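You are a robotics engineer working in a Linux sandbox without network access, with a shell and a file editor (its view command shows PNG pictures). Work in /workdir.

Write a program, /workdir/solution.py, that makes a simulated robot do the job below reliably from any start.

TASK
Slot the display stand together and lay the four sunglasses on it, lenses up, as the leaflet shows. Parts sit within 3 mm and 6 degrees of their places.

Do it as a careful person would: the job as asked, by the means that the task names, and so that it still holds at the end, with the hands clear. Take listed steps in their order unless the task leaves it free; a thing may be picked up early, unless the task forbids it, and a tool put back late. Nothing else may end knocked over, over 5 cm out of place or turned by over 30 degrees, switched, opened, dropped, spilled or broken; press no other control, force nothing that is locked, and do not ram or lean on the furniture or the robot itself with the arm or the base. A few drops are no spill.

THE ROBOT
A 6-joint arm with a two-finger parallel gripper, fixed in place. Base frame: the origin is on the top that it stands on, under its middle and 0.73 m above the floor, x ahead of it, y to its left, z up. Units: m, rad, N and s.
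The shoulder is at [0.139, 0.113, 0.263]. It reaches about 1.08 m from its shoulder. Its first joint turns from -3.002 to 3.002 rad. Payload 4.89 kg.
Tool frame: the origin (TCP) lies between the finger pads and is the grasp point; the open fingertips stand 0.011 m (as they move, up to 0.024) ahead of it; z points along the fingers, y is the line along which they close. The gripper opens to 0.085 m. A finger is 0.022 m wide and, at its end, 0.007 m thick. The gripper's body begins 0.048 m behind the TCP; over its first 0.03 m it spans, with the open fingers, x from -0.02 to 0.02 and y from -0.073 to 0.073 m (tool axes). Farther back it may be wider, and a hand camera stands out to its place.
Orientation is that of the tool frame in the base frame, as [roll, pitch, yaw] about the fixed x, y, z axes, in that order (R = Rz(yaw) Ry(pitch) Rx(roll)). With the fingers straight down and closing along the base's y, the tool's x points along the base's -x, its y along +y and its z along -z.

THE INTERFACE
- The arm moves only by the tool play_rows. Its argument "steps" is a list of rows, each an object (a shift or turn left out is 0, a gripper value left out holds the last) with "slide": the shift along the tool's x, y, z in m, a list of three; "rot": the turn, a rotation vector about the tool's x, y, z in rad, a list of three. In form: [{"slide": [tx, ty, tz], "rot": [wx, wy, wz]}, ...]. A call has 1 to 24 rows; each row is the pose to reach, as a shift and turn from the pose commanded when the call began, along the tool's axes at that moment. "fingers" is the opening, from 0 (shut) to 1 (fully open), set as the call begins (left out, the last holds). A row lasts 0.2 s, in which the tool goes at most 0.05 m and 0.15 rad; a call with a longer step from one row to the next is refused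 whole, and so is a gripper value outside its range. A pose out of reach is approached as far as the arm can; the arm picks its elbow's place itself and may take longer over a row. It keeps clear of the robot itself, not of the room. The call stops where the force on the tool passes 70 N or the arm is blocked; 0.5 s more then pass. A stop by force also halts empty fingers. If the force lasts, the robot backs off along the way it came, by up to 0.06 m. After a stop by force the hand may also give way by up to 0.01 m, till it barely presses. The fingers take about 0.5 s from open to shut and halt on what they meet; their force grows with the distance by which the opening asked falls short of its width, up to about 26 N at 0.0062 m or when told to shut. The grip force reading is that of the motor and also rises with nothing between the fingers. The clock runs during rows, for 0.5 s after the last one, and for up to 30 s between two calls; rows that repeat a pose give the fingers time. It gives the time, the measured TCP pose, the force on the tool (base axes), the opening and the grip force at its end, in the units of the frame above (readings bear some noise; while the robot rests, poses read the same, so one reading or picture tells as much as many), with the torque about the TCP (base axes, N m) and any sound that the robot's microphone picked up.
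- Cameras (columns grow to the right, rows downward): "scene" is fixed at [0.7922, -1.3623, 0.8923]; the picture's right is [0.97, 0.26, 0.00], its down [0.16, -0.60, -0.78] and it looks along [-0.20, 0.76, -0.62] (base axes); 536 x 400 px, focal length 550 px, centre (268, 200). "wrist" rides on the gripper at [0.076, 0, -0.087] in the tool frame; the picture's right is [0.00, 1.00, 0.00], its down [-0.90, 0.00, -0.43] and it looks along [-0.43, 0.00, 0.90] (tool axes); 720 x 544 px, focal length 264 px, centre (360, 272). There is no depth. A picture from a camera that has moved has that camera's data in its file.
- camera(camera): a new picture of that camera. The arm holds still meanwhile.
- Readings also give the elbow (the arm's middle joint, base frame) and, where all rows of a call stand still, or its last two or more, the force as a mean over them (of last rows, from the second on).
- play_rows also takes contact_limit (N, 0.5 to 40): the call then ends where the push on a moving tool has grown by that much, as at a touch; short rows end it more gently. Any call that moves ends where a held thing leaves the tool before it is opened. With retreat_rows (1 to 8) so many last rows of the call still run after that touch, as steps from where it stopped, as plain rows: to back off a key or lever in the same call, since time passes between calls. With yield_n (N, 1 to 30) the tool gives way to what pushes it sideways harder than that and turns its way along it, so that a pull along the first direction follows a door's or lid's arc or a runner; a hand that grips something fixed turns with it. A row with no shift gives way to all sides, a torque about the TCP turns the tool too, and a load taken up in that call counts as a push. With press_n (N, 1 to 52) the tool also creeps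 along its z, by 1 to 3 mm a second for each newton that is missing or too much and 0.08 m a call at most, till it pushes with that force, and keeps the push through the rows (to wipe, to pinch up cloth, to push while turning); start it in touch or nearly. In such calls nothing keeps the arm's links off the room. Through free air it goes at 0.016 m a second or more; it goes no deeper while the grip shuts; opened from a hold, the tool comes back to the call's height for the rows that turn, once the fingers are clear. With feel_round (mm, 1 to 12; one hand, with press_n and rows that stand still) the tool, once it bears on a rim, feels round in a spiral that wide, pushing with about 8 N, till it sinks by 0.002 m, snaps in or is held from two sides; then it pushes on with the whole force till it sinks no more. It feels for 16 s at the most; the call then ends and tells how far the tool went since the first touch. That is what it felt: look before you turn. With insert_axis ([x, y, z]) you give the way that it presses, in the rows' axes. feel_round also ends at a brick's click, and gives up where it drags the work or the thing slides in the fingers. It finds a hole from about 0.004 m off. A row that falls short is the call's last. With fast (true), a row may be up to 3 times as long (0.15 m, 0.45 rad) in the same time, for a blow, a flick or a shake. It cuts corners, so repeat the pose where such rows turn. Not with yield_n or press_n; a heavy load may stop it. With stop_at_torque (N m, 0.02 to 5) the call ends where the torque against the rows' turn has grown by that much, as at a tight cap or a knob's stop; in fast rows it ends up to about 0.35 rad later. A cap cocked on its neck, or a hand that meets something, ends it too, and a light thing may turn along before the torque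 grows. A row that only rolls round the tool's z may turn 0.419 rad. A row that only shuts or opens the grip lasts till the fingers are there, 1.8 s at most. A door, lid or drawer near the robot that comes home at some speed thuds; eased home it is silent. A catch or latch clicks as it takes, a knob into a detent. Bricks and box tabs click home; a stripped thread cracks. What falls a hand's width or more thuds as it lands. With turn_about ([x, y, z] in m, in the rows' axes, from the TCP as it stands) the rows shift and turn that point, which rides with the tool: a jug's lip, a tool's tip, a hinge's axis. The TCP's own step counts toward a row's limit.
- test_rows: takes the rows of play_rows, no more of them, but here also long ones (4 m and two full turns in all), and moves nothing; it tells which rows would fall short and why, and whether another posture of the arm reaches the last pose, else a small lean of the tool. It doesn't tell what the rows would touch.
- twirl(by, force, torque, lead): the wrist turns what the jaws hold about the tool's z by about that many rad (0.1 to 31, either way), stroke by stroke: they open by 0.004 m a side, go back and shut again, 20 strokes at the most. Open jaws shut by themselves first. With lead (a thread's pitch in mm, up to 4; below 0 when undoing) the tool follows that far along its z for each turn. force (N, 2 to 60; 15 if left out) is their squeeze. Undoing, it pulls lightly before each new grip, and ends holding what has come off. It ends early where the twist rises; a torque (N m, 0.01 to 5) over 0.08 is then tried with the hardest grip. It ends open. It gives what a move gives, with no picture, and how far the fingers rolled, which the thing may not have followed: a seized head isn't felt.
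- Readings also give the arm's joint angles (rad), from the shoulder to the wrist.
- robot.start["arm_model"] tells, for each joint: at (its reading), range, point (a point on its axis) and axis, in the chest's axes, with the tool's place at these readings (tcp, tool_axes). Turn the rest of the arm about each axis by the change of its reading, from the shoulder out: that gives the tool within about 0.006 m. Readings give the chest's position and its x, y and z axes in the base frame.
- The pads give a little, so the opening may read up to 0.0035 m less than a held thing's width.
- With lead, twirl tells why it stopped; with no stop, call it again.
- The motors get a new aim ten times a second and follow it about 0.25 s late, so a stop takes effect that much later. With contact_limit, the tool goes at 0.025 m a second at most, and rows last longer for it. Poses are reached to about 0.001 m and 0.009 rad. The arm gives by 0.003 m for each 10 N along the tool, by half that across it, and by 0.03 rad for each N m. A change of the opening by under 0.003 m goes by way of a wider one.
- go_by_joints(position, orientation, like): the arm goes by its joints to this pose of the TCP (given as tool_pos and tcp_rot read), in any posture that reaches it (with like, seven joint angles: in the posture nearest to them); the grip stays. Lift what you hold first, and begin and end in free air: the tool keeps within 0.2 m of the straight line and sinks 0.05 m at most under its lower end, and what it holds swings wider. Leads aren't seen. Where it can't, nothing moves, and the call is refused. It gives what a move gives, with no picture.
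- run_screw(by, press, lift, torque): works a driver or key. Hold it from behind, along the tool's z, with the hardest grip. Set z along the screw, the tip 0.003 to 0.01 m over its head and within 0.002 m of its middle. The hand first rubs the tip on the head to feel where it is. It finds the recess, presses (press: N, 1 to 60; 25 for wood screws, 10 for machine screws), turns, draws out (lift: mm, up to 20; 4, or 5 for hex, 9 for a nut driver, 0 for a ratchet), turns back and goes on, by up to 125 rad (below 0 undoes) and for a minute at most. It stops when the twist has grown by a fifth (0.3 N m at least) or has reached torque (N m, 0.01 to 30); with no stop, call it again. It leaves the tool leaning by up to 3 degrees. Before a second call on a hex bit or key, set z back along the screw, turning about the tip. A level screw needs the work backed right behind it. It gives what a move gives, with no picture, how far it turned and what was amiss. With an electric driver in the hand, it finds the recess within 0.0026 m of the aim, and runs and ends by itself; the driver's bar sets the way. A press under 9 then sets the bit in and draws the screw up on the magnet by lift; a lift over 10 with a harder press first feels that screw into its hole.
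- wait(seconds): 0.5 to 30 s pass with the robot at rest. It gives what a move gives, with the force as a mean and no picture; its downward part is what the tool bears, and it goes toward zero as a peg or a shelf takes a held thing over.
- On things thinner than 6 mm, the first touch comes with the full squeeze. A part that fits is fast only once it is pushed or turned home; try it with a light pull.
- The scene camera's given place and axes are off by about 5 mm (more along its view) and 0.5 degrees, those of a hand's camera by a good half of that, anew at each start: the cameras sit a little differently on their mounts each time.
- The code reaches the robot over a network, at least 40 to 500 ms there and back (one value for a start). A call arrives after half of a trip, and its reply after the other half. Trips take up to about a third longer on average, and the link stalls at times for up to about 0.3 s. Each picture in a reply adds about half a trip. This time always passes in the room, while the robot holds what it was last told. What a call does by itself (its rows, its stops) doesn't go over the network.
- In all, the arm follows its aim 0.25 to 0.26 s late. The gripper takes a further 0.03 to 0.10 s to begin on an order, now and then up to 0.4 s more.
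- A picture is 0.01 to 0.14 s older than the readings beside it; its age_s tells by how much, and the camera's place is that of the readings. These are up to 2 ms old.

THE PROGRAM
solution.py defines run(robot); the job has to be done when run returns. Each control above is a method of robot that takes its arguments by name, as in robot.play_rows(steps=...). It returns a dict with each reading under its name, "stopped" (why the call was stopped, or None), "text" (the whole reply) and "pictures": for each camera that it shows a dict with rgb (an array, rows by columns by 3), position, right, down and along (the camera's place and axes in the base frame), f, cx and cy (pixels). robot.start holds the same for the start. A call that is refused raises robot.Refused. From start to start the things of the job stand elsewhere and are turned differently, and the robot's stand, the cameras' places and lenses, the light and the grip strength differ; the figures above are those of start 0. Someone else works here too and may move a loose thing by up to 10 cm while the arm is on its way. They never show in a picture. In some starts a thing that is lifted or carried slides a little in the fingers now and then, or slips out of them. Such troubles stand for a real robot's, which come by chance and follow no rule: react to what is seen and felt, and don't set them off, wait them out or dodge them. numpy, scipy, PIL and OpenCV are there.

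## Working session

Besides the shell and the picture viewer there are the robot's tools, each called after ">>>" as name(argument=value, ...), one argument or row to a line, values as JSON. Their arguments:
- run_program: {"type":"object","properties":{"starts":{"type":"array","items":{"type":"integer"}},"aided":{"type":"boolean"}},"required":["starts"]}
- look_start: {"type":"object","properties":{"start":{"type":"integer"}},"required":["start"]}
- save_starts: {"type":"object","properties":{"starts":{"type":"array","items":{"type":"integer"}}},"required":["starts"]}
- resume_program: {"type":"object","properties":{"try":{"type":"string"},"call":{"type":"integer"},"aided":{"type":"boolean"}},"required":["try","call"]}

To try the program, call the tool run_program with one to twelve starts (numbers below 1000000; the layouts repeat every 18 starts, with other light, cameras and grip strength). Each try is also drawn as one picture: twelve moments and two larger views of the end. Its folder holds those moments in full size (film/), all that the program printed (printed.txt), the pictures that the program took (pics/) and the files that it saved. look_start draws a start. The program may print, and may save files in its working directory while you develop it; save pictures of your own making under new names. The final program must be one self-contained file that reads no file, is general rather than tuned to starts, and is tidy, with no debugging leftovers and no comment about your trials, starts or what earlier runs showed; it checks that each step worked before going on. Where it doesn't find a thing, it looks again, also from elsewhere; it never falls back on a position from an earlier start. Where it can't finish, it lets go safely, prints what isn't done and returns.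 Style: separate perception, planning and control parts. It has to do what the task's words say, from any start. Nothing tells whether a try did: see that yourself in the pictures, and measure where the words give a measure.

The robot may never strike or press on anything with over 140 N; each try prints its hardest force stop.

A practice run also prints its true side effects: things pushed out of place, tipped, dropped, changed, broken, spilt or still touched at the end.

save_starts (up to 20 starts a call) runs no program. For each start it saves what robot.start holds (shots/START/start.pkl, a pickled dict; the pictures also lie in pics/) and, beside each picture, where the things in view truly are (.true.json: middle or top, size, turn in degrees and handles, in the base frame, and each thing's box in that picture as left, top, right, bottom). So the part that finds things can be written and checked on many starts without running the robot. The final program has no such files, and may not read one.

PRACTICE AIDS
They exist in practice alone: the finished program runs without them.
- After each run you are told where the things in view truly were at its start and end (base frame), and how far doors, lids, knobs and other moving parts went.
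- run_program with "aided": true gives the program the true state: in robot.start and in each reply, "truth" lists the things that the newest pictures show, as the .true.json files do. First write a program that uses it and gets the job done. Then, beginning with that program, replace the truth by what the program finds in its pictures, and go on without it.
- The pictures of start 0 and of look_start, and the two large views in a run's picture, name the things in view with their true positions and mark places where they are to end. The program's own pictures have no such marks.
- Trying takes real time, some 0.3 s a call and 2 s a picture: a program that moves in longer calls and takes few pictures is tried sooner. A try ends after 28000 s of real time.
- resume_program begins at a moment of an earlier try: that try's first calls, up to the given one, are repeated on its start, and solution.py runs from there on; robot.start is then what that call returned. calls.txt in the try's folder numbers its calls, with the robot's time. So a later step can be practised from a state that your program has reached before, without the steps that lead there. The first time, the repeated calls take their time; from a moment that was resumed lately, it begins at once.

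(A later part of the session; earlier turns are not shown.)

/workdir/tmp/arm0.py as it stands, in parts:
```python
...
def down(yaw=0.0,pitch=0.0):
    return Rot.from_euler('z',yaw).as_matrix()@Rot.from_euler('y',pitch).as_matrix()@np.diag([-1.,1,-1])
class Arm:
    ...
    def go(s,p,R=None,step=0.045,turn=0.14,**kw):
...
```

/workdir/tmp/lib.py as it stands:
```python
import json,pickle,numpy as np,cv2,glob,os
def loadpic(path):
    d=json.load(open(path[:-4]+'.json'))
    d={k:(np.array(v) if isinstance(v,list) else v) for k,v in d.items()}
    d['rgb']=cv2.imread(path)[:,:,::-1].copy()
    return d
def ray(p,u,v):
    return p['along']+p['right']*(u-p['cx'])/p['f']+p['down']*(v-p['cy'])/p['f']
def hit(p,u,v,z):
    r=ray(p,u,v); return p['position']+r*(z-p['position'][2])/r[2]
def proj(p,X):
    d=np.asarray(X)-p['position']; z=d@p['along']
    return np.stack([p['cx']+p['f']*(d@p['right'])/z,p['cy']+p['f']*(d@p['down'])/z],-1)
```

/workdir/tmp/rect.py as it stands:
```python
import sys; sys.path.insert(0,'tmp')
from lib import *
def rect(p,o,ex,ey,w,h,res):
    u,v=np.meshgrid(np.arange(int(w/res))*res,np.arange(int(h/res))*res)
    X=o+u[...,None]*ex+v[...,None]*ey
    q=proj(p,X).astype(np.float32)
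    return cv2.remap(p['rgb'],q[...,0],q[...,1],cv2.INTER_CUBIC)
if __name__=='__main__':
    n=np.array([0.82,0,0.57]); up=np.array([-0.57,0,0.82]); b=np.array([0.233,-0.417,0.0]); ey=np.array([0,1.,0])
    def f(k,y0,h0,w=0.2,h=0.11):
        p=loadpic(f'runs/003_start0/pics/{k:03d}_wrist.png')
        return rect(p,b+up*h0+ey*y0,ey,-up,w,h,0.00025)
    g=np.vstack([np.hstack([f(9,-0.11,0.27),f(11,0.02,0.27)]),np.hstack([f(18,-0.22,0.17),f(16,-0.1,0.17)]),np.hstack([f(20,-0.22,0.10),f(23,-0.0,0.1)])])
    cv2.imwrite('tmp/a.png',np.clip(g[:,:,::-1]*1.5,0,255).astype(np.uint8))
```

View /workdir/tmp/a.png

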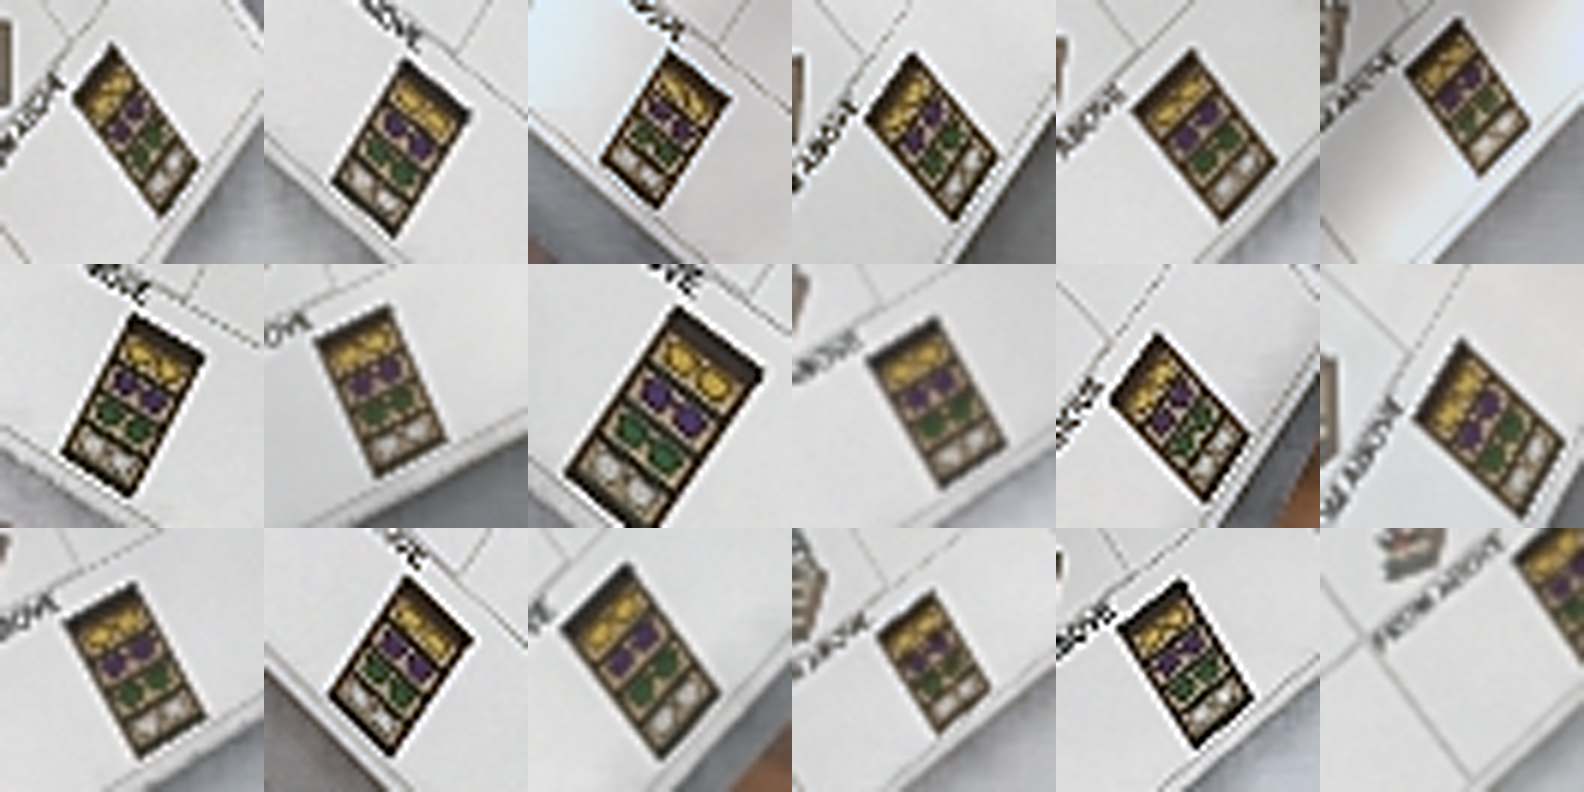

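```bash
cd /workdir; cat tmp/arm0.py > solution.py; cat >> solution.py <<'E'
import pickle
def run(robot):
    a=Arm(robot); log=[]
    def err(o):
        return np.round((np.array(o['tool_pos'])-a.p)*1000,1),np.round(Rot.from_matrix(Rot.from_euler('xyz',o['tcp_rot']).as_matrix()@a.R.T).as_rotvec()*1000,1)
    def view(p,R,**kw):
        o=a.go(p,R,**kw); e0=err(o); o=robot.wait(seconds=0.5); e1=err(o); o=robot.wait(seconds=1.0); e2=err(o)
        o=robot.camera(camera='wrist'); print(*e0,'|',*e1,'|',*e2, o['force'])
        log.append({k:v for k,v in o.items() if k!='text'})
        return o
    a.go([0.5,-0.38,0.25])
    for yaw,p in ((0,[0.5,-0.38,0.16]),(0,[0.43,-0.38,0.08]),(0,[0.6,-0.38,0.08]),(90,[0.47,-0.33,0.16]),(90,[0.39,-0.33,0.09]),(90,[0.55,-0.33,0.09]),(0,[0.5,-0.38,0.2]),(-90,[0.47,-0.43,0.16]),(-90,[0.39,-0.43,0.09]),(-90,[0.55,-0.43,0.09]),(-170,[0.43,-0.38,0.16])):
        o=view(p,down(np.radians(yaw)))
    print(o['text'])
    a.go([0.45,-0.35,0.2],down(np.radians(-90)))
    R=down(np.radians(-97),np.radians(65))
    for x in (0.33,0.40,0.47,0.54):
        view([x,-0.125-(x-0.426)*0.123,0.06],R)
    a.go([0.54,-0.2,0.1],R)
    view([0.59,-0.14,0.085],R)
    a.go([0.55,-0.25,0.25],R); a.go([0.55,-0.25,0.25],down())
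    for p in ([0.66,-0.07,0.18],[0.5,-0.07,0.15],[0.40,-0.05,0.15]):
        a.go([p[0],p[1],0.2]); view(p,down()); a.go([p[0],p[1],0.2])
    a.go([0.5,-0.25,0.2])
    for p in ([0.57,-0.228,0.06],[0.41,-0.231,0.06]): view(p,down())
    a.go([0.41,-0.25,0.2])
    for p in ([0.495,-0.17,0.06],[0.335,-0.19,0.06]):
        a.go([p[0],p[1]-0.05,0.2],down(np.radians(90))); view([p[0],p[1]-0.03,0.06],down(np.radians(90))); a.go([p[0],p[1]-0.05,0.2])
    pickle.dump(log,open('log.pkl','wb'))
E
```

```text
(no output)
```

>>> run_program(
  starts=[0],
  aided=true,
)

```text
start 0: the program crashed; ended at 7 s after 5 calls; force stops 0; side effects: none; picture: runs/004_start0/film.png
truly, at the start (base frame, m): stand base middle [0.474, -0.379, 0.009], turned 88.0 degrees; stepped cheek middle [0.426, -0.081, 0.057], turned 83.0 degrees; forked post middle [0.598, -0.095, 0.075], turned 83.0 degrees; stepped cheek middle [0.43, -0.045, 0.057], turned 83.0 degrees; forked post middle [0.605, -0.039, 0.075], turned 83.0 degrees; mirror sign middle [0.453, -0.01, 0.054], turned 173.0 degrees; front rail middle [0.533, -0.707, 0.018], turned 180.0 degrees; shelf board middle [0.518, -0.61, 0.015], turned 177.0 degrees; white sunglasses middle [0.542, -0.157, 0.013], turned -176.0 degrees; front rail middle [0.361, -0.705, 0.018], turned 180.0 degrees; shelf board middle [0.333, -0.6, 0.015], turned 177.0 degrees; green sunglasses middle [0.335, -0.231, 0.013], turned 175.0 degrees; front rail middle [0.534, -0.671, 0.018], turned 180.0 degrees; shelf board middle [0.523, -0.531, 0.015], turned 177.0 degrees; purple sunglasses middle [0.495, -0.228, 0.013], turned 178.0 degrees; front rail middle [0.362, -0.669, 0.018], turned 180.0 degrees
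truly, at the end (base frame, m): stand base middle [0.474, -0.379, 0.009], turned 88.0 degrees; stepped cheek middle [0.426, -0.081, 0.057], turned 83.0 degrees; forked post middle [0.598, -0.095, 0.075], turned 83.0 degrees; stepped cheek middle [0.43, -0.045, 0.057], turned 83.0 degrees; forked post middle [0.605, -0.039, 0.075], turned 83.0 degrees; mirror sign middle [0.453, -0.01, 0.054], turned 173.0 degrees; front rail middle [0.533, -0.707, 0.018], turned 180.0 degrees; shelf board middle [0.518, -0.61, 0.015], turned 177.0 degrees; white sunglasses middle [0.542, -0.157, 0.013], turned -176.0 degrees; front rail middle [0.361, -0.705, 0.018], turned 180.0 degrees; shelf board middle [0.333, -0.6, 0.015], turned 177.0 degrees; green sunglasses middle [0.335, -0.231, 0.013], turned 175.0 degrees; front rail middle [0.534, -0.671, 0.018], turned 180.0 degrees; shelf board middle [0.523, -0.531, 0.015], turned 177.0 degrees; purple sunglasses middle [0.495, -0.228, 0.013], turned 178.0 degrees; front rail middle [0.362, -0.669, 0.018], turned 180.0 degrees
Traceback (most recent call last):
  File "solution.py", line 36, in run
    o=view(p,down(np.radians(yaw)))
  File "solution.py", line 31, in view
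    o=robot.camera(camera='wrist'); print(*e0,'|',*e1,'|',*e2, o['force'])
                                                               ~^^^^^^^^^
KeyError: 'force'
```

```bash
cd /workdir; sed -i "s/\*e2, o\['force'\])/*e2, w['force']); o['w']=w/; s/o=robot.wait(seconds=1.0); e2=err(o)/w=robot.wait(seconds=1.0); e2=err(w)/" solution.py; grep -n "w=robot" solution.py
```

```text
30:        o=a.go(p,R,**kw); e0=err(o); o=robot.wait(seconds=0.5); e1=err(o); w=robot.wait(seconds=1.0); e2=err(w)
```

>>> run_program(
  starts=[0],
  aided=true,
)

```text
start 0: the program ran to its end; ended at 149 s after 109 calls; force stops 0; side effects: none; picture: runs/005_start0/film.png
truly, at the start (base frame, m): stand base middle [0.474, -0.379, 0.009], turned 88.0 degrees; stepped cheek middle [0.426, -0.081, 0.057], turned 83.0 degrees; forked post middle [0.598, -0.095, 0.075], turned 83.0 degrees; stepped cheek middle [0.43, -0.045, 0.057], turned 83.0 degrees; forked post middle [0.605, -0.039, 0.075], turned 83.0 degrees; mirror sign middle [0.453, -0.01, 0.054], turned 173.0 degrees; front rail middle [0.533, -0.707, 0.018], turned 180.0 degrees; shelf board middle [0.518, -0.61, 0.015], turned 177.0 degrees; white sunglasses middle [0.542, -0.157, 0.013], turned -176.0 degrees; front rail middle [0.361, -0.705, 0.018], turned 180.0 degrees; shelf board middle [0.333, -0.6, 0.015], turned 177.0 degrees; green sunglasses middle [0.335, -0.231, 0.013], turned 175.0 degrees; front rail middle [0.534, -0.671, 0.018], turned 180.0 degrees; shelf board middle [0.523, -0.531, 0.015], turned 177.0 degrees; purple sunglasses middle [0.495, -0.228, 0.013], turned 178.0 degrees; front rail middle [0.362, -0.669, 0.018], turned 180.0 degrees
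truly, at the end (base frame, m): stand base middle [0.474, -0.379, 0.009], turned 88.0 degrees; stepped cheek middle [0.426, -0.081, 0.057], turned 83.0 degrees; forked post middle [0.598, -0.095, 0.075], turned 83.0 degrees; stepped cheek middle [0.43, -0.045, 0.057], turned 83.0 degrees; forked post middle [0.605, -0.039, 0.075], turned 83.0 degrees; mirror sign middle [0.453, -0.01, 0.054], turned 173.0 degrees; front rail middle [0.533, -0.707, 0.018], turned 180.0 degrees; shelf board middle [0.518, -0.61, 0.015], turned 177.0 degrees; white sunglasses middle [0.542, -0.157, 0.013], turned -176.0 degrees; front rail middle [0.361, -0.705, 0.018], turned 180.0 degrees; shelf board middle [0.333, -0.6, 0.015], turned 177.0 degrees; green sunglasses middle [0.335, -0.231, 0.013], turned 175.0 degrees; front rail middle [0.534, -0.671, 0.018], turned 180.0 degrees; shelf board middle [0.523, -0.531, 0.015], turned 177.0 degrees; purple sunglasses middle [0.495, -0.228, 0.013], turned 178.0 degrees; front rail middle [0.362, -0.669, 0.018], turned 180.0 degrees
3.3 -0.4 -4.7] [ 0.6 -0.  -0.4] | [-3.3 -0.4 -4.7] [ 0.6 -0.  -0.4] [-0.2, -0.5, 0.2]
[-0.8  0.   0.4] [ 2.   1.6 -0.2] | [-1.1  0.   0.2] [ 0.   1.6 -0.2] | [-1.1  0.1  0.2] [ 0.   1.6 -0.2] [0.6, 0.5, 0.5]
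[-1.3  1.1  1.4] [ 2.  -1.6 -0.2] | [-1.4  1.   1.2] [ 0.   1.6 -1.2] | [-1.4  1.   1.2] [ 0.   1.6 -1.2] [-0.4, 0.0, 0.4]
[2.  0.  2.8] [ 2.   6.6 -0.2] | [ 1.4 -0.6  3. ] [ 0.   1.6 -0.2] | [ 1.4 -0.6  3. ] [ 0.   1.6 -0.2] [-0.9, -0.3, 0.0]
[-0.1 -1.9 -0.5] [ 0.6  2.  -1.6] | [ 0.  -1.9 -0.5] [ 0.6 -0.  -1.6] | [ 0.  -1.9 -0.5] [ 0.6 -0.  -1.6] [-0.1, 0.6, -0.4]
[0.1 0.1 1. ] [ 2.  -1.6  1.2] | [-0.1  0.1  1.1] [ 2.  -1.6  1.2] | [-0.1  0.1  1.1] [ 2.  -1.6  1.2] [-0.2, 0.6, 0.4]
[ 1.5 -0.2  1. ] [ 3.  -5.6  2.2] | [ 2.  -0.2  1.4] [ 2.  -1.6  2.2] | [ 2.  -0.2  1.5] [ 2.  -1.6  2.2] [0.0, 0.0, 0.1]
[1.9 0.7 0.1] [ 2.  -1.6  2.2] | [1.9 0.7 0. ] [ 2.  -1.6  2.2] | [1.9 0.7 0. ] [ 2.  -1.6  2.2] [-0.8, 0.5, 0.5]
[ 0.   0.5 -0.1] [ 0.6  0.1 -1.5] | [ 0.   0.6 -0.1] [ 0.6  0.1 -1.5] | [ 0.   0.6 -0.1] [ 0.6  0.1 -1.5] [-0.6, 0.6, 0.4]
taken
[-1.2  1.3  1. ] [-2.3  1.8 -4.4] | [-0.9  1.6  1. ] [-5.1  3.  -1.6] | [-0.9  1.6  1. ] [-5.1  3.  -1.6] [0.3, -0.1, 0.9]
[ 1.2 -1.2  1.5] [-4.9  5.1  5. ] | [ 0.9 -1.2  1.6] [-5.1  3.  -2.6] | [ 0.9 -1.2  1.6] [-5.1  3.  -2.6] [-0.2, 0.6, -1.1]
[0.6 0.5 2.8] [-4.7  6.   2.8] | [0.5 0.4 2.7] [-5.1  3.  -1.6] | [0.5 0.4 2.7] [-5.1  3.  -1.6] [-0.4, -1.0, -0.3]
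[-2.1  1.2  2.4] [-4.9  5.2  1. ] | [-2.5  1.   2.5] [-5.1  3.  -2.6] | [-2.6  1.   2.4] [-5.1  3.  -2.6] [0.5, -0.7, -0.5]
[-0.4  0.9  1.6] [ 0.5 -0.7  4.9] | [-0.7  0.5  1.7] [ 0.3 -2.   3.2] | [-0.6  0.5  1.7] [ 0.3 -2.   3.2] [1.3, 0.5, 0.9]
[ 1.1  0.7 -1.1] [1.6 0.  1.6] | [ 1.1  0.4 -1. ] [1.6 0.  1.6] | [ 1.1  0.4 -1. ] [1.6 0.  1.6] [0.0, 0.7, -0.1]
[-0.6 -1.   2. ] [1.6 0.  1.6] | [-0.8 -1.3  1.4] [1.6 0.  1.6] | [-0.8 -1.3  1.4] [ 1.6 -0.  -0.6] [0.3, -0.3, 0.7]
[ 1.2  0.3 -0.7] [1.6 0.  1.6] | [ 1.2  0.3 -0.5] [1.6 0.  1.6] | [ 1.2  0.3 -0.5] [1.6 0.  1.6] [0.6, -1.4, -0.6]
[-0.2 -0.4  1.4] [1.6 0.  1.6] | [-0.1 -0.2  1.4] [1.6 0.  1.6] | [-0.1 -0.2  1.4] [1.6 0.  1.6] [-1.1, 0.5, -0.1]
[ 0.  -0.9  2.9] [ 1.6 -7.   1.6] | [ 0.1 -0.9  2.5] [ 1.6 -0.  -0.6] | [ 0.1 -0.9  2.5] [ 1.6 -0.  -0.6] [0.4, -0.5, 0.0]
[ 0.2 -0.9  0.9] [ 2.  -1.6  1.8] | [ 0.  -1.   1.2] [ 2.  -3.6  1.8] | [ 0.  -1.   1.2] [ 2.  -3.6  1.8] [0.1, 1.0, 0.3]
[-1.9  2.1  2. ] [ 2.  -1.6  1.8] | [-2.   2.1  2. ] [ 2.  -3.6  1.8] | [-2.   2.1  2. ] [ 2.  -3.6  1.8] [-0.8, 0.2, -1.4]
```

```bash
cd /workdir; cat runs/005_start0/printed.txt | head -20; ls runs/005_start0; python3 - <<'E'
import pickle,numpy as np
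from scipy.spatial.transform import Rotation as Rot
L=pickle.load(open('runs/005_start0/log.pkl','rb'))
print(L[0].keys())
for o in L:
    w=o['w']; p=o['pictures']['wrist']; R=Rot.from_euler('xyz',w['tcp_rot']).as_matrix()
    C=np.stack([p['right'],p['down'],p['along']],1)
    print(np.round(R.T@(p['position']-np.array(w['tool_pos']))*1000,1), np.round(Rot.from_matrix(R.T@C).as_rotvec(),4),p['position'],p['right'],w['chest position'])
E
```

```text
[ 1.  -2.2 -2. ] [ 0.6 -0.  -0.4] | [ 1.  -2.1 -2.1] [ 0.6 -0.  -0.4] | [ 1.  -2.2 -2.1] [ 0.6 -0.  -0.4] [0.4, -0.1, 0.2]
[ 0.7 -3.2 -0.8] [ 0.6 -2.  -0.4] | [ 0.9 -3.1 -0.7] [ 0.6 -0.  -0.4] | [ 0.9 -3.1 -0.7] [ 0.6 -0.  -0.4] [0.6, -0.2, -0.5]
[-2.3 -0.4 -4.6] [ 0.6 -0.  -0.4] | [-3.3 -0.4 -4.7] [ 0.6 -0.  -0.4] | [-3.3 -0.4 -4.7] [ 0.6 -0.  -0.4] [-0.2, -0.5, 0.2]
[-0.8  0.   0.4] [ 2.   1.6 -0.2] | [-1.1  0.   0.2] [ 0.   1.6 -0.2] | [-1.1  0.1  0.2] [ 0.   1.6 -0.2] [0.6, 0.5, 0.5]
[-1.3  1.1  1.4] [ 2.  -1.6 -0.2] | [-1.4  1.   1.2] [ 0.   1.6 -1.2] | [-1.4  1.   1.2] [ 0.   1.6 -1.2] [-0.4, 0.0, 0.4]
[2.  0.  2.8] [ 2.   6.6 -0.2] | [ 1.4 -0.6  3. ] [ 0.   1.6 -0.2] | [ 1.4 -0.6  3. ] [ 0.   1.6 -0.2] [-0.9, -0.3, 0.0]
[-0.1 -1.9 -0.5] [ 0.6  2.  -1.6] | [ 0.  -1.9 -0.5] [ 0.6 -0.  -1.6] | [ 0.  -1.9 -0.5] [ 0.6 -0.  -1.6] [-0.1, 0.6, -0.4]
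[0.1 0.1 1. ] [ 2.  -1.6  1.2] | [-0.1  0.1  1.1] [ 2.  -1.6  1.2] | [-0.1  0.1  1.1] [ 2.  -1.6  1.2] [-0.2, 0.6, 0.4]
[ 1.5 -0.2  1. ] [ 3.  -5.6  2.2] | [ 2.  -0.2  1.4] [ 2.  -1.6  2.2] | [ 2.  -0.2  1.5] [ 2.  -1.6  2.2] [0.0, 0.0, 0.1]
[1.9 0.7 0.1] [ 2.  -1.6  2.2] | [1.9 0.7 0. ] [ 2.  -1.6  2.2] | [1.9 0.7 0. ] [ 2.  -1.6  2.2] [-0.8, 0.5, 0.5]
[ 0.   0.5 -0.1] [ 0.6  0.1 -1.5] | [ 0.   0.6 -0.1] [ 0.6  0.1 -1.5] | [ 0.   0.6 -0.1] [ 0.6  0.1 -1.5] [-0.6, 0.6, 0.4]
taken
[-1.2  1.3  1. ] [-2.3  1.8 -4.4] | [-0.9  1.6  1. ] [-5.1  3.  -1.6] | [-0.9  1.6  1. ] [-5.1  3.  -1.6] [0.3, -0.1, 0.9]
[ 1.2 -1.2  1.5] [-4.9  5.1  5. ] | [ 0.9 -1.2  1.6] [-5.1  3.  -2.6] | [ 0.9 -1.2  1.6] [-5.1  3.  -2.6] [-0.2, 0.6, -1.1]
[0.6 0.5 2.8] [-4.7  6.   2.8] | [0.5 0.4 2.7] [-5.1  3.  -1.6] | [0.5 0.4 2.7] [-5.1  3.  -1.6] [-0.4, -1.0, -0.3]
[-2.1  1.2  2.4] [-4.9  5.2  1. ] | [-2.5  1.   2.5] [-5.1  3.  -2.6] | [-2.6  1.   2.4] [-5.1  3.  -2.6] [0.5, -0.7, -0.5]
[-0.4  0.9  1.6] [ 0.5 -0.7  4.9] | [-0.7  0.5  1.7] [ 0.3 -2.   3.2] | [-0.6  0.5  1.7] [ 0.3 -2.   3.2] [1.3, 0.5, 0.9]
[ 1.1  0.7 -1.1] [1.6 0.  1.6] | [ 1.1  0.4 -1. ] [1.6 0.  1.6] | [ 1.1  0.4 -1. ] [1.6 0.  1.6] [0.0, 0.7, -0.1]
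[-0.6 -1.   2. ] [1.6 0.  1.6] | [-0.8 -1.3  1.4] [1.6 0.  1.6] | [-0.8 -1.3  1.4] [ 1.6 -0.  -0.6] [0.3, -0.3, 0.7]
[ 1.2  0.3 -0.7] [1.6 0.  1.6] | [ 1.2  0.3 -0.5] [1.6 0.  1.6] | [ 1.2  0.3 -0.5] [1.6 0.  1.6] [0.6, -1.4, -0.6]
calls.txt
film
film.png
log.pkl
pics
printed.txt
solution.py
dict_keys(['stopped', 'taken', 'truth', 'pictures', 'w'])
[ 76.5  -0.3 -88. ] [-0.3486 -0.3514  1.5409] [ 0.4245 -0.3825  0.2459] [-5.0e-04  1.0e+00 -1.5e-03] [0.0001, 0.0001, 0.2629]
[ 76.4  -0.2 -87.7] [-0.3486 -0.3515  1.5412] [ 0.3545 -0.3833  0.167 ] [-3.0e-04  1.0e+00 -1.4e-03] [0.0001, 0.0001, 0.2629]
[ 76.3  -0.2 -87.8] [-0.3487 -0.3514  1.5413] [ 0.5204 -0.3806  0.1631] [-2.0e-04  1.0e+00 -1.3e-03] [0.0001, 0.0001, 0.2629]
[ 76.5  -0.1 -87.9] [-0.3468 -0.3495  1.5415] [ 0.4691 -0.4064  0.2481] [-1.e+00 -5.e-04 -3.e-04] [0.0001, 0.0001, 0.2629]
[ 76.5  -0.1 -87.6] [-0.3471 -0.3495  1.5408] [ 0.3887 -0.4055  0.1788] [-1.e+00 -2.e-04 -3.e-04] [0.0001, 0.0001, 0.2629]
[ 76.6  -0.1 -87.6] [-0.3467 -0.3496  1.5414] [ 0.5516 -0.4072  0.1806] [-1.e+00 -5.e-04 -5.e-04] [0.0001, 0.0001, 0.2629]
[ 76.4   0.  -87.6] [-0.3482 -0.3522  1.5408] [ 0.4236 -0.3818  0.2871] [ 8.0e-04  1.0e+00 -2.2e-03] [0.0001, 0.0001, 0.2629]
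[ 76.3  -0.1 -87.7] [-0.351  -0.3478  1.5416] [ 0.4696 -0.3538  0.249 ] [1.     0.0025 0.0034] [0.0001, 0.0001, 0.2629]
[ 76.1   0.1 -87.8] [-0.3513 -0.348   1.5429] [ 0.3918 -0.3543  0.1795] [1.     0.0021 0.0038] [0.0001, 0.0001, 0.2629]
[ 76.3   0.2 -87.8] [-0.3513 -0.348   1.5428] [ 0.5518 -0.3532  0.178 ] [1.     0.0022 0.0037] [0.0001, 0.0001, 0.2629]
[ 76.    0.1 -88. ] [-0.3485 -0.3457  1.5425] [ 0.5049 -0.3665  0.2479] [ 0.1728 -0.985   0.0011] [0.0001, 0.0001, 0.2629]
[ 76.7  -0.1 -87.2] [-0.3492 -0.3485  1.5408] [ 0.3236 -0.1573  0.1676] [ 9.925e-01 -1.228e-01 -8.000e-04] [0.0001, 0.0001, 0.2629]
[ 76.9  -0.4 -87.1] [-0.3489 -0.3492  1.5402] [ 0.395  -0.1685  0.1684] [ 9.924e-01 -1.229e-01 -8.000e-04] [0.0001, 0.0001, 0.2629]
[ 77.2   0.  -87.3] [-0.3495 -0.3482  1.5409] [ 0.4651 -0.1756  0.1698] [ 9.924e-01 -1.231e-01 -6.000e-04] [0.0001, 0.0001, 0.2629]
[ 77.2   0.2 -87.9] [-0.3487 -0.3492  1.5402] [ 0.5321 -0.1841  0.1698] [ 9.924e-01 -1.228e-01 -8.000e-04] [0.0001, 0.0001, 0.2629]
[ 77.5  -0.1 -87.1] [-0.3517 -0.349   1.5409] [ 0.5836 -0.1854  0.1937] [ 0.9928 -0.1192  0.0041] [0.0001, 0.0001, 0.2629]
[ 76.4  -0.1 -87.7] [-0.3494 -0.3513  1.5416] [ 0.5847 -0.07    0.2667] [-2.e-03  1.e+00  3.e-04] [0.0001, 0.0001, 0.2629]
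[ 76.5  -0.  -87.8] [-0.3498 -0.3508  1.5393] [ 0.4227 -0.0714  0.2392] [-2.2e-03  1.0e+00  3.0e-04] [0.0001, 0.0001, 0.2629]
[ 76.5  -0.  -87.7] [-0.3496 -0.3514  1.5417] [ 0.3247 -0.05    0.2372] [-1.8e-03  1.0e+00  4.0e-04] [0.0001, 0.0001, 0.2629]
[ 76.5  -0.3 -87.8] [-0.3494 -0.3515  1.5412] [ 0.4934 -0.2288  0.1492] [-2.3e-03  1.0e+00  1.0e-04] [0.0001, 0.0001, 0.2629]
[ 76.5  -0.3 -87.7] [-0.3494 -0.3507  1.5397] [ 0.3336 -0.2323  0.1502] [-1.8e-03  1.0e+00  2.0e-04] [0.0001, 0.0001, 0.2629]
[ 76.5  -0.1 -87.9] [-0.3468 -0.3478  1.5418] [ 0.4949 -0.2777  0.1489] [-1.     -0.0025 -0.0044] [0.0001, 0.0001, 0.2629]
[ 76.6  -0.3 -88. ] [-0.3471 -0.3479  1.5419] [ 0.3331 -0.2947  0.1498] [-1.     -0.0025 -0.0042] [0.0001, 0.0001, 0.2629]
```

```bash
cd /workdir; ls runs/005_start0/pics/*.png | tr '\n' ' '; python3 - <<'E'
import sys; sys.path.insert(0,'tmp')
from lib import *
from rect import rect
L=pickle.load(open('runs/005_start0/log.pkl','rb'))
a=np.radians(-2); ex=np.array([np.cos(a),np.sin(a),0]); ey=np.array([np.sin(a),-np.cos(a),0])
o=np.array([0.474,-0.379,0.018])-ex*0.16-ey*0.1
ims=[np.clip(rect(L[k]['pictures']['wrist'],o,ex,ey,0.32,0.2,0.0004)*1.6,0,255).astype(np.uint8) for k in (1,2,4,5,8,9)]
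cv2.imwrite('tmp/a.png',np.vstack([np.hstack(ims[i:i+2]) for i in (0,2,4)])[:,:,::-1])
ims=[L[k]['pictures']['wrist']['rgb'] for k in (11,12,13,14,15,16)]
cv2.imwrite('tmp/b.png',np.vstack([np.hstack(ims[i:i+2])[:430] for i in (0,2,4)])[:,:,::-1])
E
```

```text
runs/005_start0/pics/000_scene.png runs/005_start0/pics/000_wrist.png runs/005_start0/pics/006_wrist.png runs/005_start0/pics/011_wrist.png runs/005_start0/pics/016_wrist.png runs/005_start0/pics/021_wrist.png runs/005_start0/pics/025_wrist.png runs/005_start0/pics/030_wrist.png runs/005_start0/pics/035_wrist.png runs/005_start0/pics/040_wrist.png runs/005_start0/pics/045_wrist.png runs/005_start0/pics/050_wrist.png runs/005_start0/pics/055_wrist.png runs/005_start0/pics/062_wrist.png runs/005_start0/pics/066_wrist.png runs/005_start0/pics/071_wrist.png runs/005_start0/pics/076_wrist.png runs/005_start0/pics/082_wrist.png runs/005_start0/pics/091_wrist.png runs/005_start0/pics/098_wrist.png runs/005_start0/pics/105_wrist.png runs/005_start0/pics/112_wrist.png runs/005_start0/pics/117_wrist.png runs/005_start0/pics/124_wrist.png runs/005_start0/pics/131_wrist.png 
```

View /workdir/tmp/a.png

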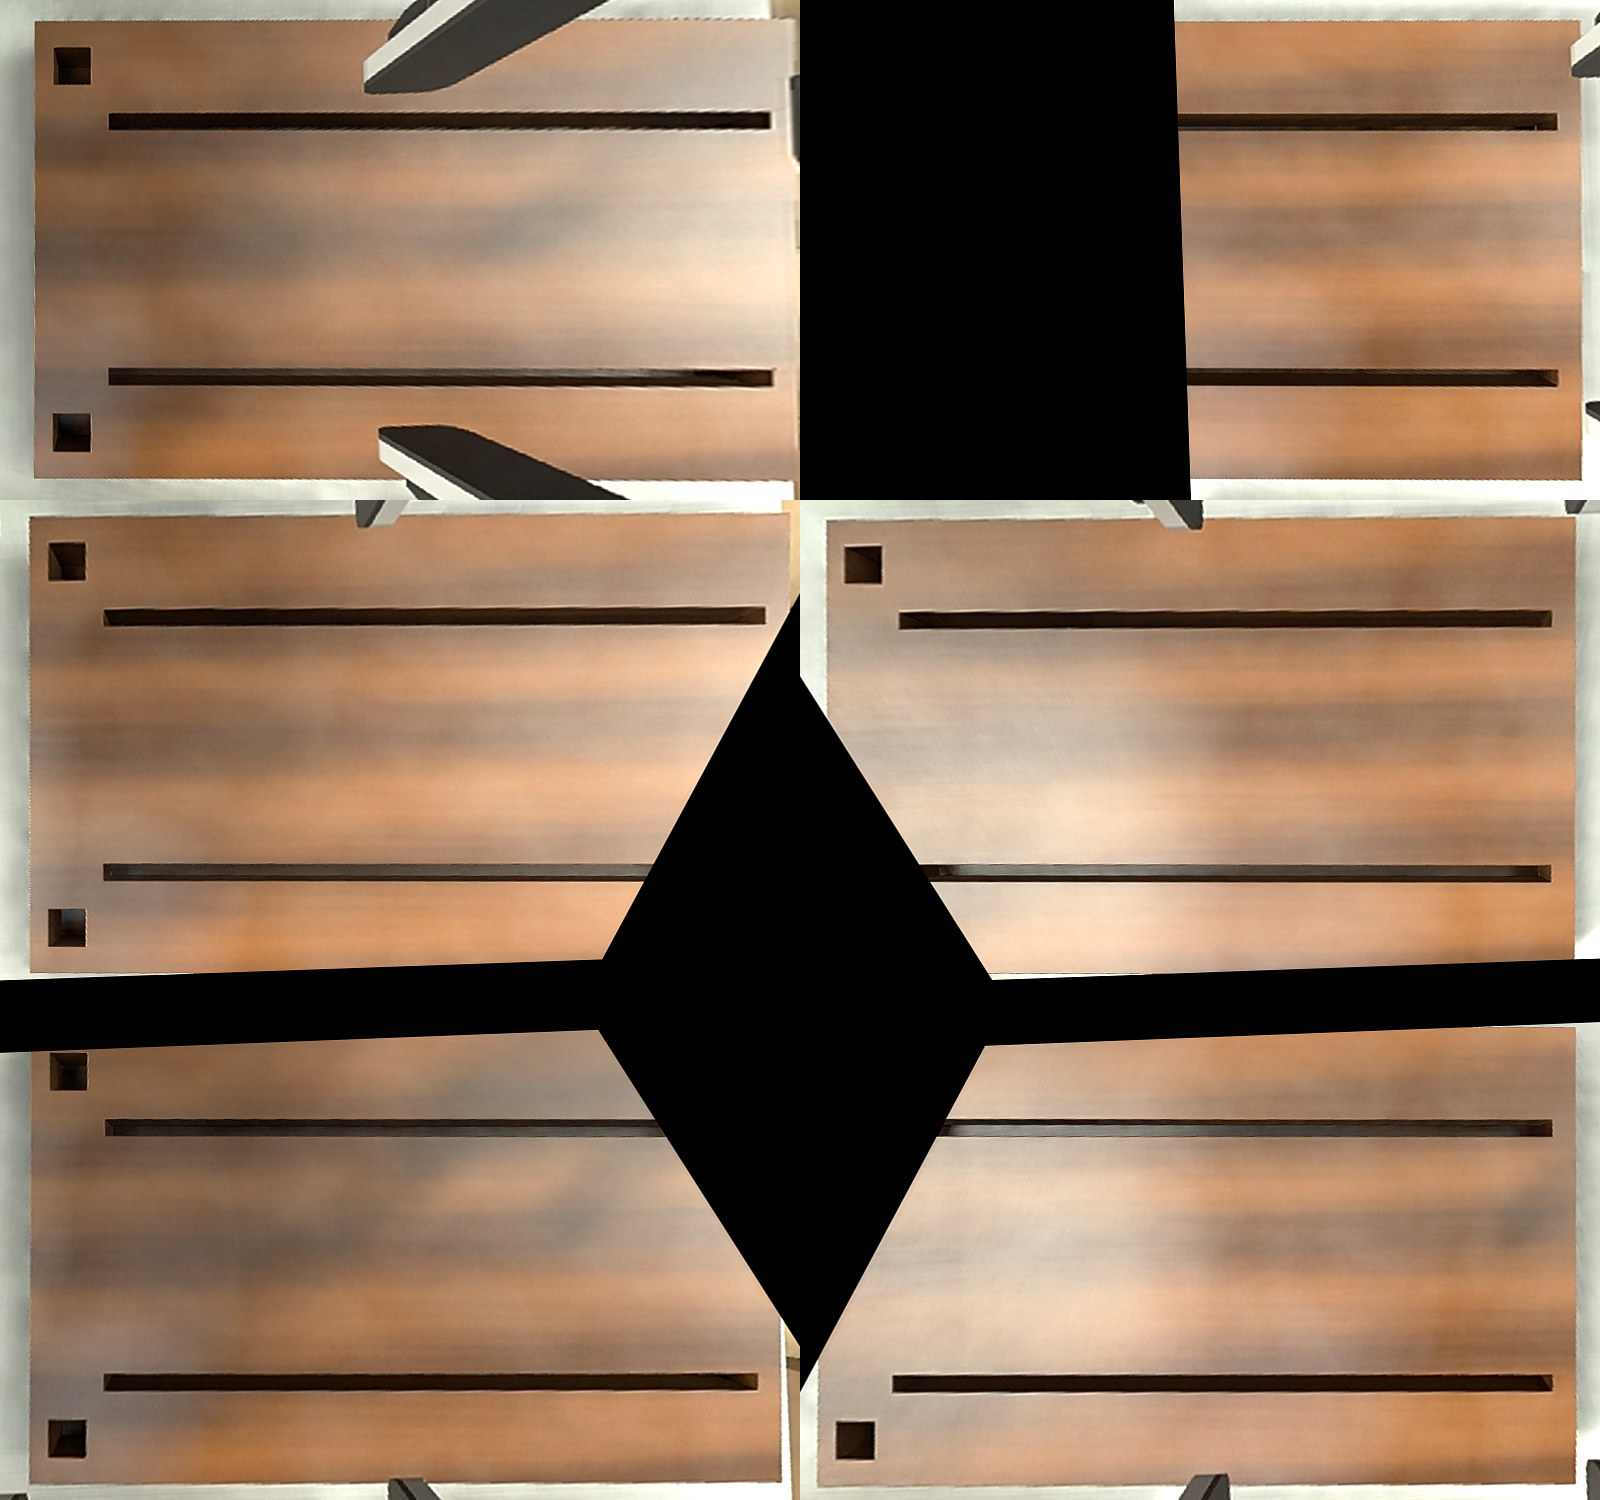

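View /workdir/tmp/b.png

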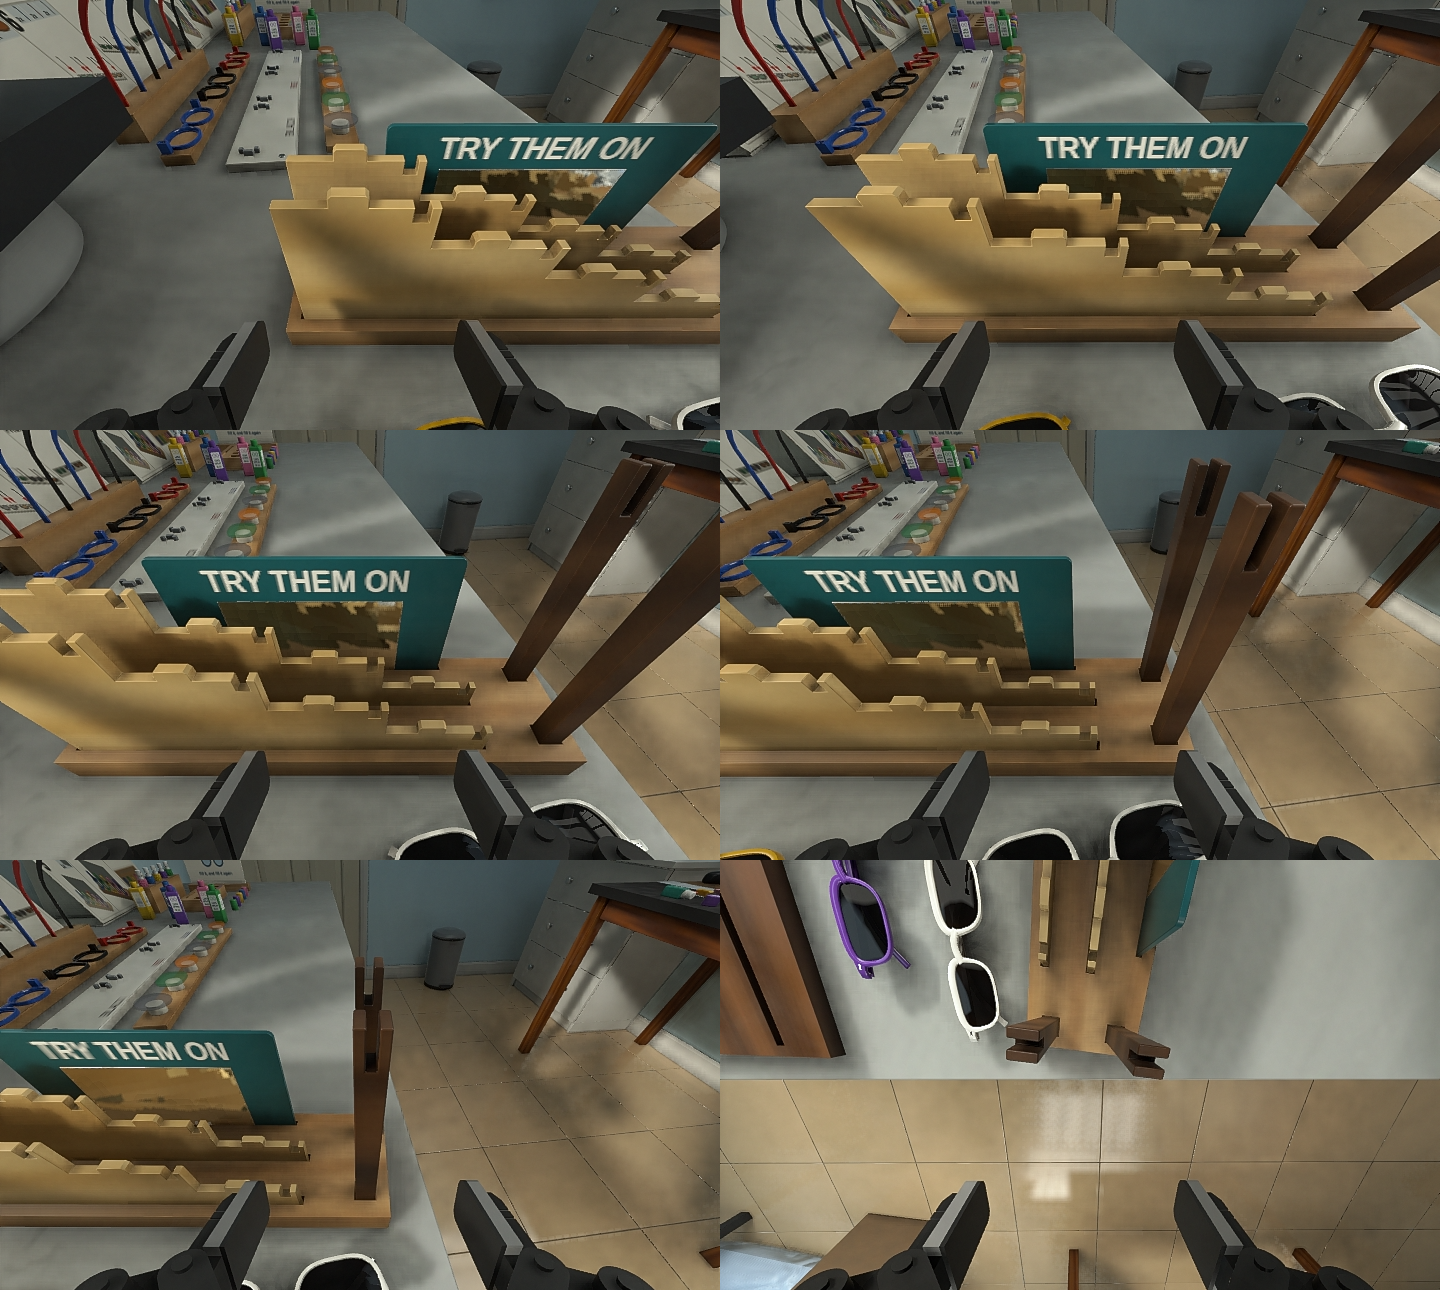

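```bash
cd /workdir; cat > tmp/fit0.py <<'E'
import sys; sys.path.insert(0,'tmp')
from lib import *
from scipy.spatial.transform import Rotation as Rot
from scipy.optimize import least_squares
from scipy.ndimage import map_coordinates
def rectsegs(x0,x1,y0,y1,z):
    c=[(x0,y0,z),(x1,y0,z),(x1,y1,z),(x0,y1,z)]
    return [(c[i],c[(i+1)%4]) for i in range(4)]
def base_segs(g):
    hu,hv,hs,g0,g1,gv,gw,grow=g
    S=rectsegs(-.148-grow,.148+grow,-.09-grow,.09+grow,.018)
    for s in(-1,1):
        S+=rectsegs(hu-hs/2,hu+hs/2,s*hv-hs/2,s*hv+hs/2,.018)+rectsegs(g0,g1,s*gv-gw/2,s*gv+gw/2,.018)
    return np.array(S)
def samp(S,sp=0.004):
    I=[];T=[]
    for i,(a,b) in enumerate(S):
        L=np.linalg.norm(b-a); n=max(2,int(L/sp))
        for t in np.linspace(0.0015/L,1-0.0015/L,n): I.append(i);T.append(t)
    return np.array(I),np.array(T)
def pts(S,I,T): return S[I,0]+(S[I,1]-S[I,0])*T[:,None]
def search(img,q,n,reach):
    s=np.arange(-reach-1,reach+1.01,0.25); t=np.stack([-n[:,1],n[:,0]],1)
    prof=0
    for k in(-1,0,1):
        xy=q[:,None]+n[:,None]*s[None,:,None]+k*t[:,None]
        prof=prof+cv2.remap(img,xy[...,0].astype(np.float32),xy[...,1].astype(np.float32),cv2.INTER_CUBIC)/3
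    g=np.linalg.norm(prof[:,4:]-prof[:,:-4],axis=2); s=s[2:-2]
    w=g*np.exp(-0.5*(s/reach)**2)
    j=np.clip(w.argmax(1),1,len(s)-2); r=np.arange(len(q))
    a,b,c=g[r,j-1],g[r,j],g[r,j+1]
    d=np.clip(0.5*(a-c)/np.minimum(a-2*b+c,-1e-6),-2,2)
    return s[j]+0.25*d,b
GM=np.zeros((544,720),np.uint8)
cv2.fillPoly(GM,[np.array([(0,544),(0,480),(80,405),(160,390),(235,315),(275,315),(275,365),(245,440),(260,470),(290,460),(440,460),(480,470),(480,430),(448,365),(448,315),(488,315),(560,390),(640,405),(720,470),(720,544)])],1)
def project(C,c,X,f=264.4,k1=0,pp=(0,0)):
    d=(X-c)@C; x=d[:,:2]/d[:,2:]
    x=x*(1+k1*(x**2).sum(1,keepdims=True))
    return x*f+[359.5+pp[0],271.5+pp[1]],d[:,2]
def cam(p,m,dv=np.zeros(3)):
    C=np.stack([p['right'],p['down'],p['along']],1); U,_,V=np.linalg.svd(C); C=U@V
    return C@Rot.from_rotvec(m[3:6]).as_matrix(),p['position']+C@m[:3]+dv
if __name__=='__main__':
    L=pickle.load(open('runs/005_start0/log.pkl','rb'))[:11]
    P=[o['pictures']['wrist'] for o in L]; imgs=[p['rgb'].astype(np.float32) for p in P]
    g0=np.array([-.133,.072,.015,-.1185,.1385,.05,.007,0])
    I,T=samp(base_segs(g0))
    x=np.r_[0.474,-0.379,np.radians(-2),np.zeros(6),g0,264.4,0,0,0,np.zeros(33)]
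    def model(x,k,dt=0):
        X=pts(base_segs(x[9:17]),I,T+dt)@Rot.from_euler('z',x[2]).as_matrix().T+[x[0],x[1],0]
        return project(*cam(P[k],x[3:9],x[21+3*k:24+3*k]),X,x[17],x[18],x[19:21])
    def fit(x,free,reaches,prior=0.0):
        for reach in reaches:
            obs=[]
            for k in range(11):
                q,z=model(x,k); t=model(x,k,1e-3)[0]-q; t/=np.linalg.norm(t,axis=1,keepdims=True); n=np.stack([-t[:,1],t[:,0]],1)
                ok=(z>0.02)&(q[:,0]>8)&(q[:,0]<712)&(q[:,1]>8)&(q[:,1]<536)
                ok[ok]&=GM[q[ok,1].astype(int),q[ok,0].astype(int)]==0
                d,s=search(imgs[k],np.where(ok[:,None],q,0),n,reach); ok&=s>8
                obs.append((ok,q+n*d[:,None],n))
            def res(y):
                z=x.copy(); z[free]=y
                return np.concatenate([((model(z,k)[0]-o[1])*o[2]).sum(1)[o[0]] for k,o in enumerate(obs)]+[z[21:]*prior])
            r=least_squares(res,x[free],loss='soft_l1' if reach>3 else 'cauchy',f_scale=0.4,x_scale='jac',max_nfev=15); x=x.copy(); x[free]=r.x
        print('mad',np.median(abs(r.fun)),len(r.fun)); return x
    np.set_printoptions(precision=4,suppress=True,linewidth=150)
    x=fit(x,list(range(9)),[8,5,3,2]); print(x[:9])
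    x=fit(x,list(range(17)),[2,2]); print(x[:17])
    x2=fit(x,list(range(19)),[2,2]); print(x2[:21])
    x2=fit(x2,list(range(21)),[2,2]); print(x2[:21])
    x3=fit(x,list(range(17))+list(range(21,54)),[3,2,2],prior=300); print(x3[:21]); print(x3[21:].reshape(-1,3)*1000)
    x3=fit(x3,list(range(54)),[2,2],prior=300); print(x3[:21]); print(x3[21:].reshape(-1,3)*1000)
    pickle.dump(x,open('tmp/cal0.pkl','wb'))
E
time python3 tmp/fit0.py
```

```text
mad 0.19367241228260068 4674
[ 0.4749 -0.3791 -0.0362 -0.0015 -0.002   0.0023  0.005   0.0048  0.0036]
mad 0.17677721897411935 4674
[ 0.4749 -0.3791 -0.0362 -0.0015 -0.002   0.0024  0.0049  0.0047  0.0035 -0.1333  0.0719  0.0148 -0.1189  0.1385  0.05    0.0068 -0.0001]
mad 0.17366762989938914 4673
[  0.4749  -0.3791  -0.0361  -0.0014  -0.002    0.0021   0.005    0.0047   0.0035  -0.1332   0.0719   0.0148  -0.1189   0.1385   0.05     0.0068
  -0.0001 265.0001  -0.0001   0.       0.    ]
mad 0.1714439098907107 4671
[  0.4749  -0.3791  -0.0361  -0.0015  -0.002    0.0021   0.0051   0.0045   0.0035  -0.1332   0.0719   0.0148  -0.1189   0.1385   0.05     0.0068
  -0.0001 265.0034   0.      -0.1093  -0.0628]
mad 0.1358161019097196 4673
[  0.4749  -0.3791  -0.0355  -0.0014  -0.0019   0.0023   0.0058   0.0048   0.0028  -0.1333   0.072    0.0148  -0.119    0.1386   0.05     0.0068
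  -0.0001 264.4      0.       0.       0.    ]
[[ 0.1479  0.179  -0.0593]
 [ 0.01   -0.0531 -0.083 ]
 [ 0.078  -0.0486 -0.0185]
 [-0.0184  0.1018 -0.0527]
 [-0.1335 -0.2391 -0.0441]
 [-0.0314  0.1397  0.2843]
 [-0.1185 -0.1212  0.1676]
 [ 0.0213 -0.1439 -0.0483]
 [-0.1708  0.0632 -0.1685]
 [ 0.0613  0.0409  0.099 ]
 [ 0.1535  0.0768 -0.0644]]
mad 0.13605198389143613 4673
[  0.4749  -0.3791  -0.0355  -0.0014  -0.0019   0.0015   0.0046   0.0049   0.0027  -0.1334   0.072    0.0148  -0.1191   0.1387   0.0501   0.0068
   0.     265.2546   0.0003   0.048    0.1969]
[[ 0.0775  0.1822  0.058 ]
 [ 0.0808 -0.0645 -0.2201]
 [ 0.1582 -0.0509 -0.1778]
 [-0.0342  0.048   0.0567]
 [-0.1556 -0.175  -0.1564]
 [-0.0234  0.2126  0.1815]
 [-0.2532 -0.112   0.4158]
 [ 0.0109 -0.0871  0.0631]
 [-0.1959 -0.0119 -0.274 ]
 [ 0.0588 -0.0236 -0.0152]
 [ 0.275   0.0868  0.087 ]]
real	0m4.649s
user	0m7.909s
sys	0m0.234s
```

```bash
cd /workdir; cat > tmp/m1.py <<'E'
import sys; sys.path.insert(0,'tmp')
from fit0 import *
x=pickle.load(open('tmp/cal0.pkl','rb'))
def rect(p,o,ex,ey,w,h,res,m=x[3:9]):
    u,v=np.meshgrid(np.arange(int(round(w/res)))*res,np.arange(int(round(h/res)))*res)
    X=o+u[...,None]*ex+v[...,None]*ey
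    q=project(*cam(p,m),X.reshape(-1,3))[0].reshape(*u.shape,2).astype(np.float32)
    return cv2.remap(p['rgb'],q[...,0],q[...,1],cv2.INTER_CUBIC)
def grid(im,x0,y0,res,sy=-1,step=0.01):
    im=im.copy(); ov=im.copy(); h,w=im.shape[:2]
    for k in range(-50,100):
        c=int(round((k*step-x0)/res))
        if 0<=c<w: cv2.line(ov,(c,0),(c,h),(0,255,255),1); cv2.putText(im,str(int(round(k*step*1000))),(c+2,12),0,0.4,(255,0,0),1)
        r=int(round((k*step-y0)*sy/res))
        if 0<=r<h: cv2.line(ov,(0,r),(w,r),(0,255,255),1); cv2.putText(im,str(int(round(k*step*1000))),(2,r-2),0,0.4,(255,0,0),1)
    return cv2.addWeighted(im,0.8,ov,0.2,0)
if __name__=='__main__':
    L=pickle.load(open('runs/005_start0/log.pkl','rb')); P=[o['pictures']['wrist'] for o in L]
    a=np.radians(-7.2); ex=np.array([np.cos(a),np.sin(a),0]); ey=np.array([-np.sin(a),np.cos(a),0]); ez=np.array([0,0,1.])
    c=np.array([0.426,-0.081,0])-ey*0.003
    ims=[grid(rect(P[k],c+ex*u0+ez*z0,ex,-ez,0.15,0.07,0.0001),u0,z0,0.0001) for k,u0,z0 in((11,-0.135,0.12),(13,-0.015,0.075))]
    cv2.imwrite('tmp/a.png',np.vstack(ims)[:,:,::-1])
E
python3 tmp/m1.py
```

```text
(no output)
```

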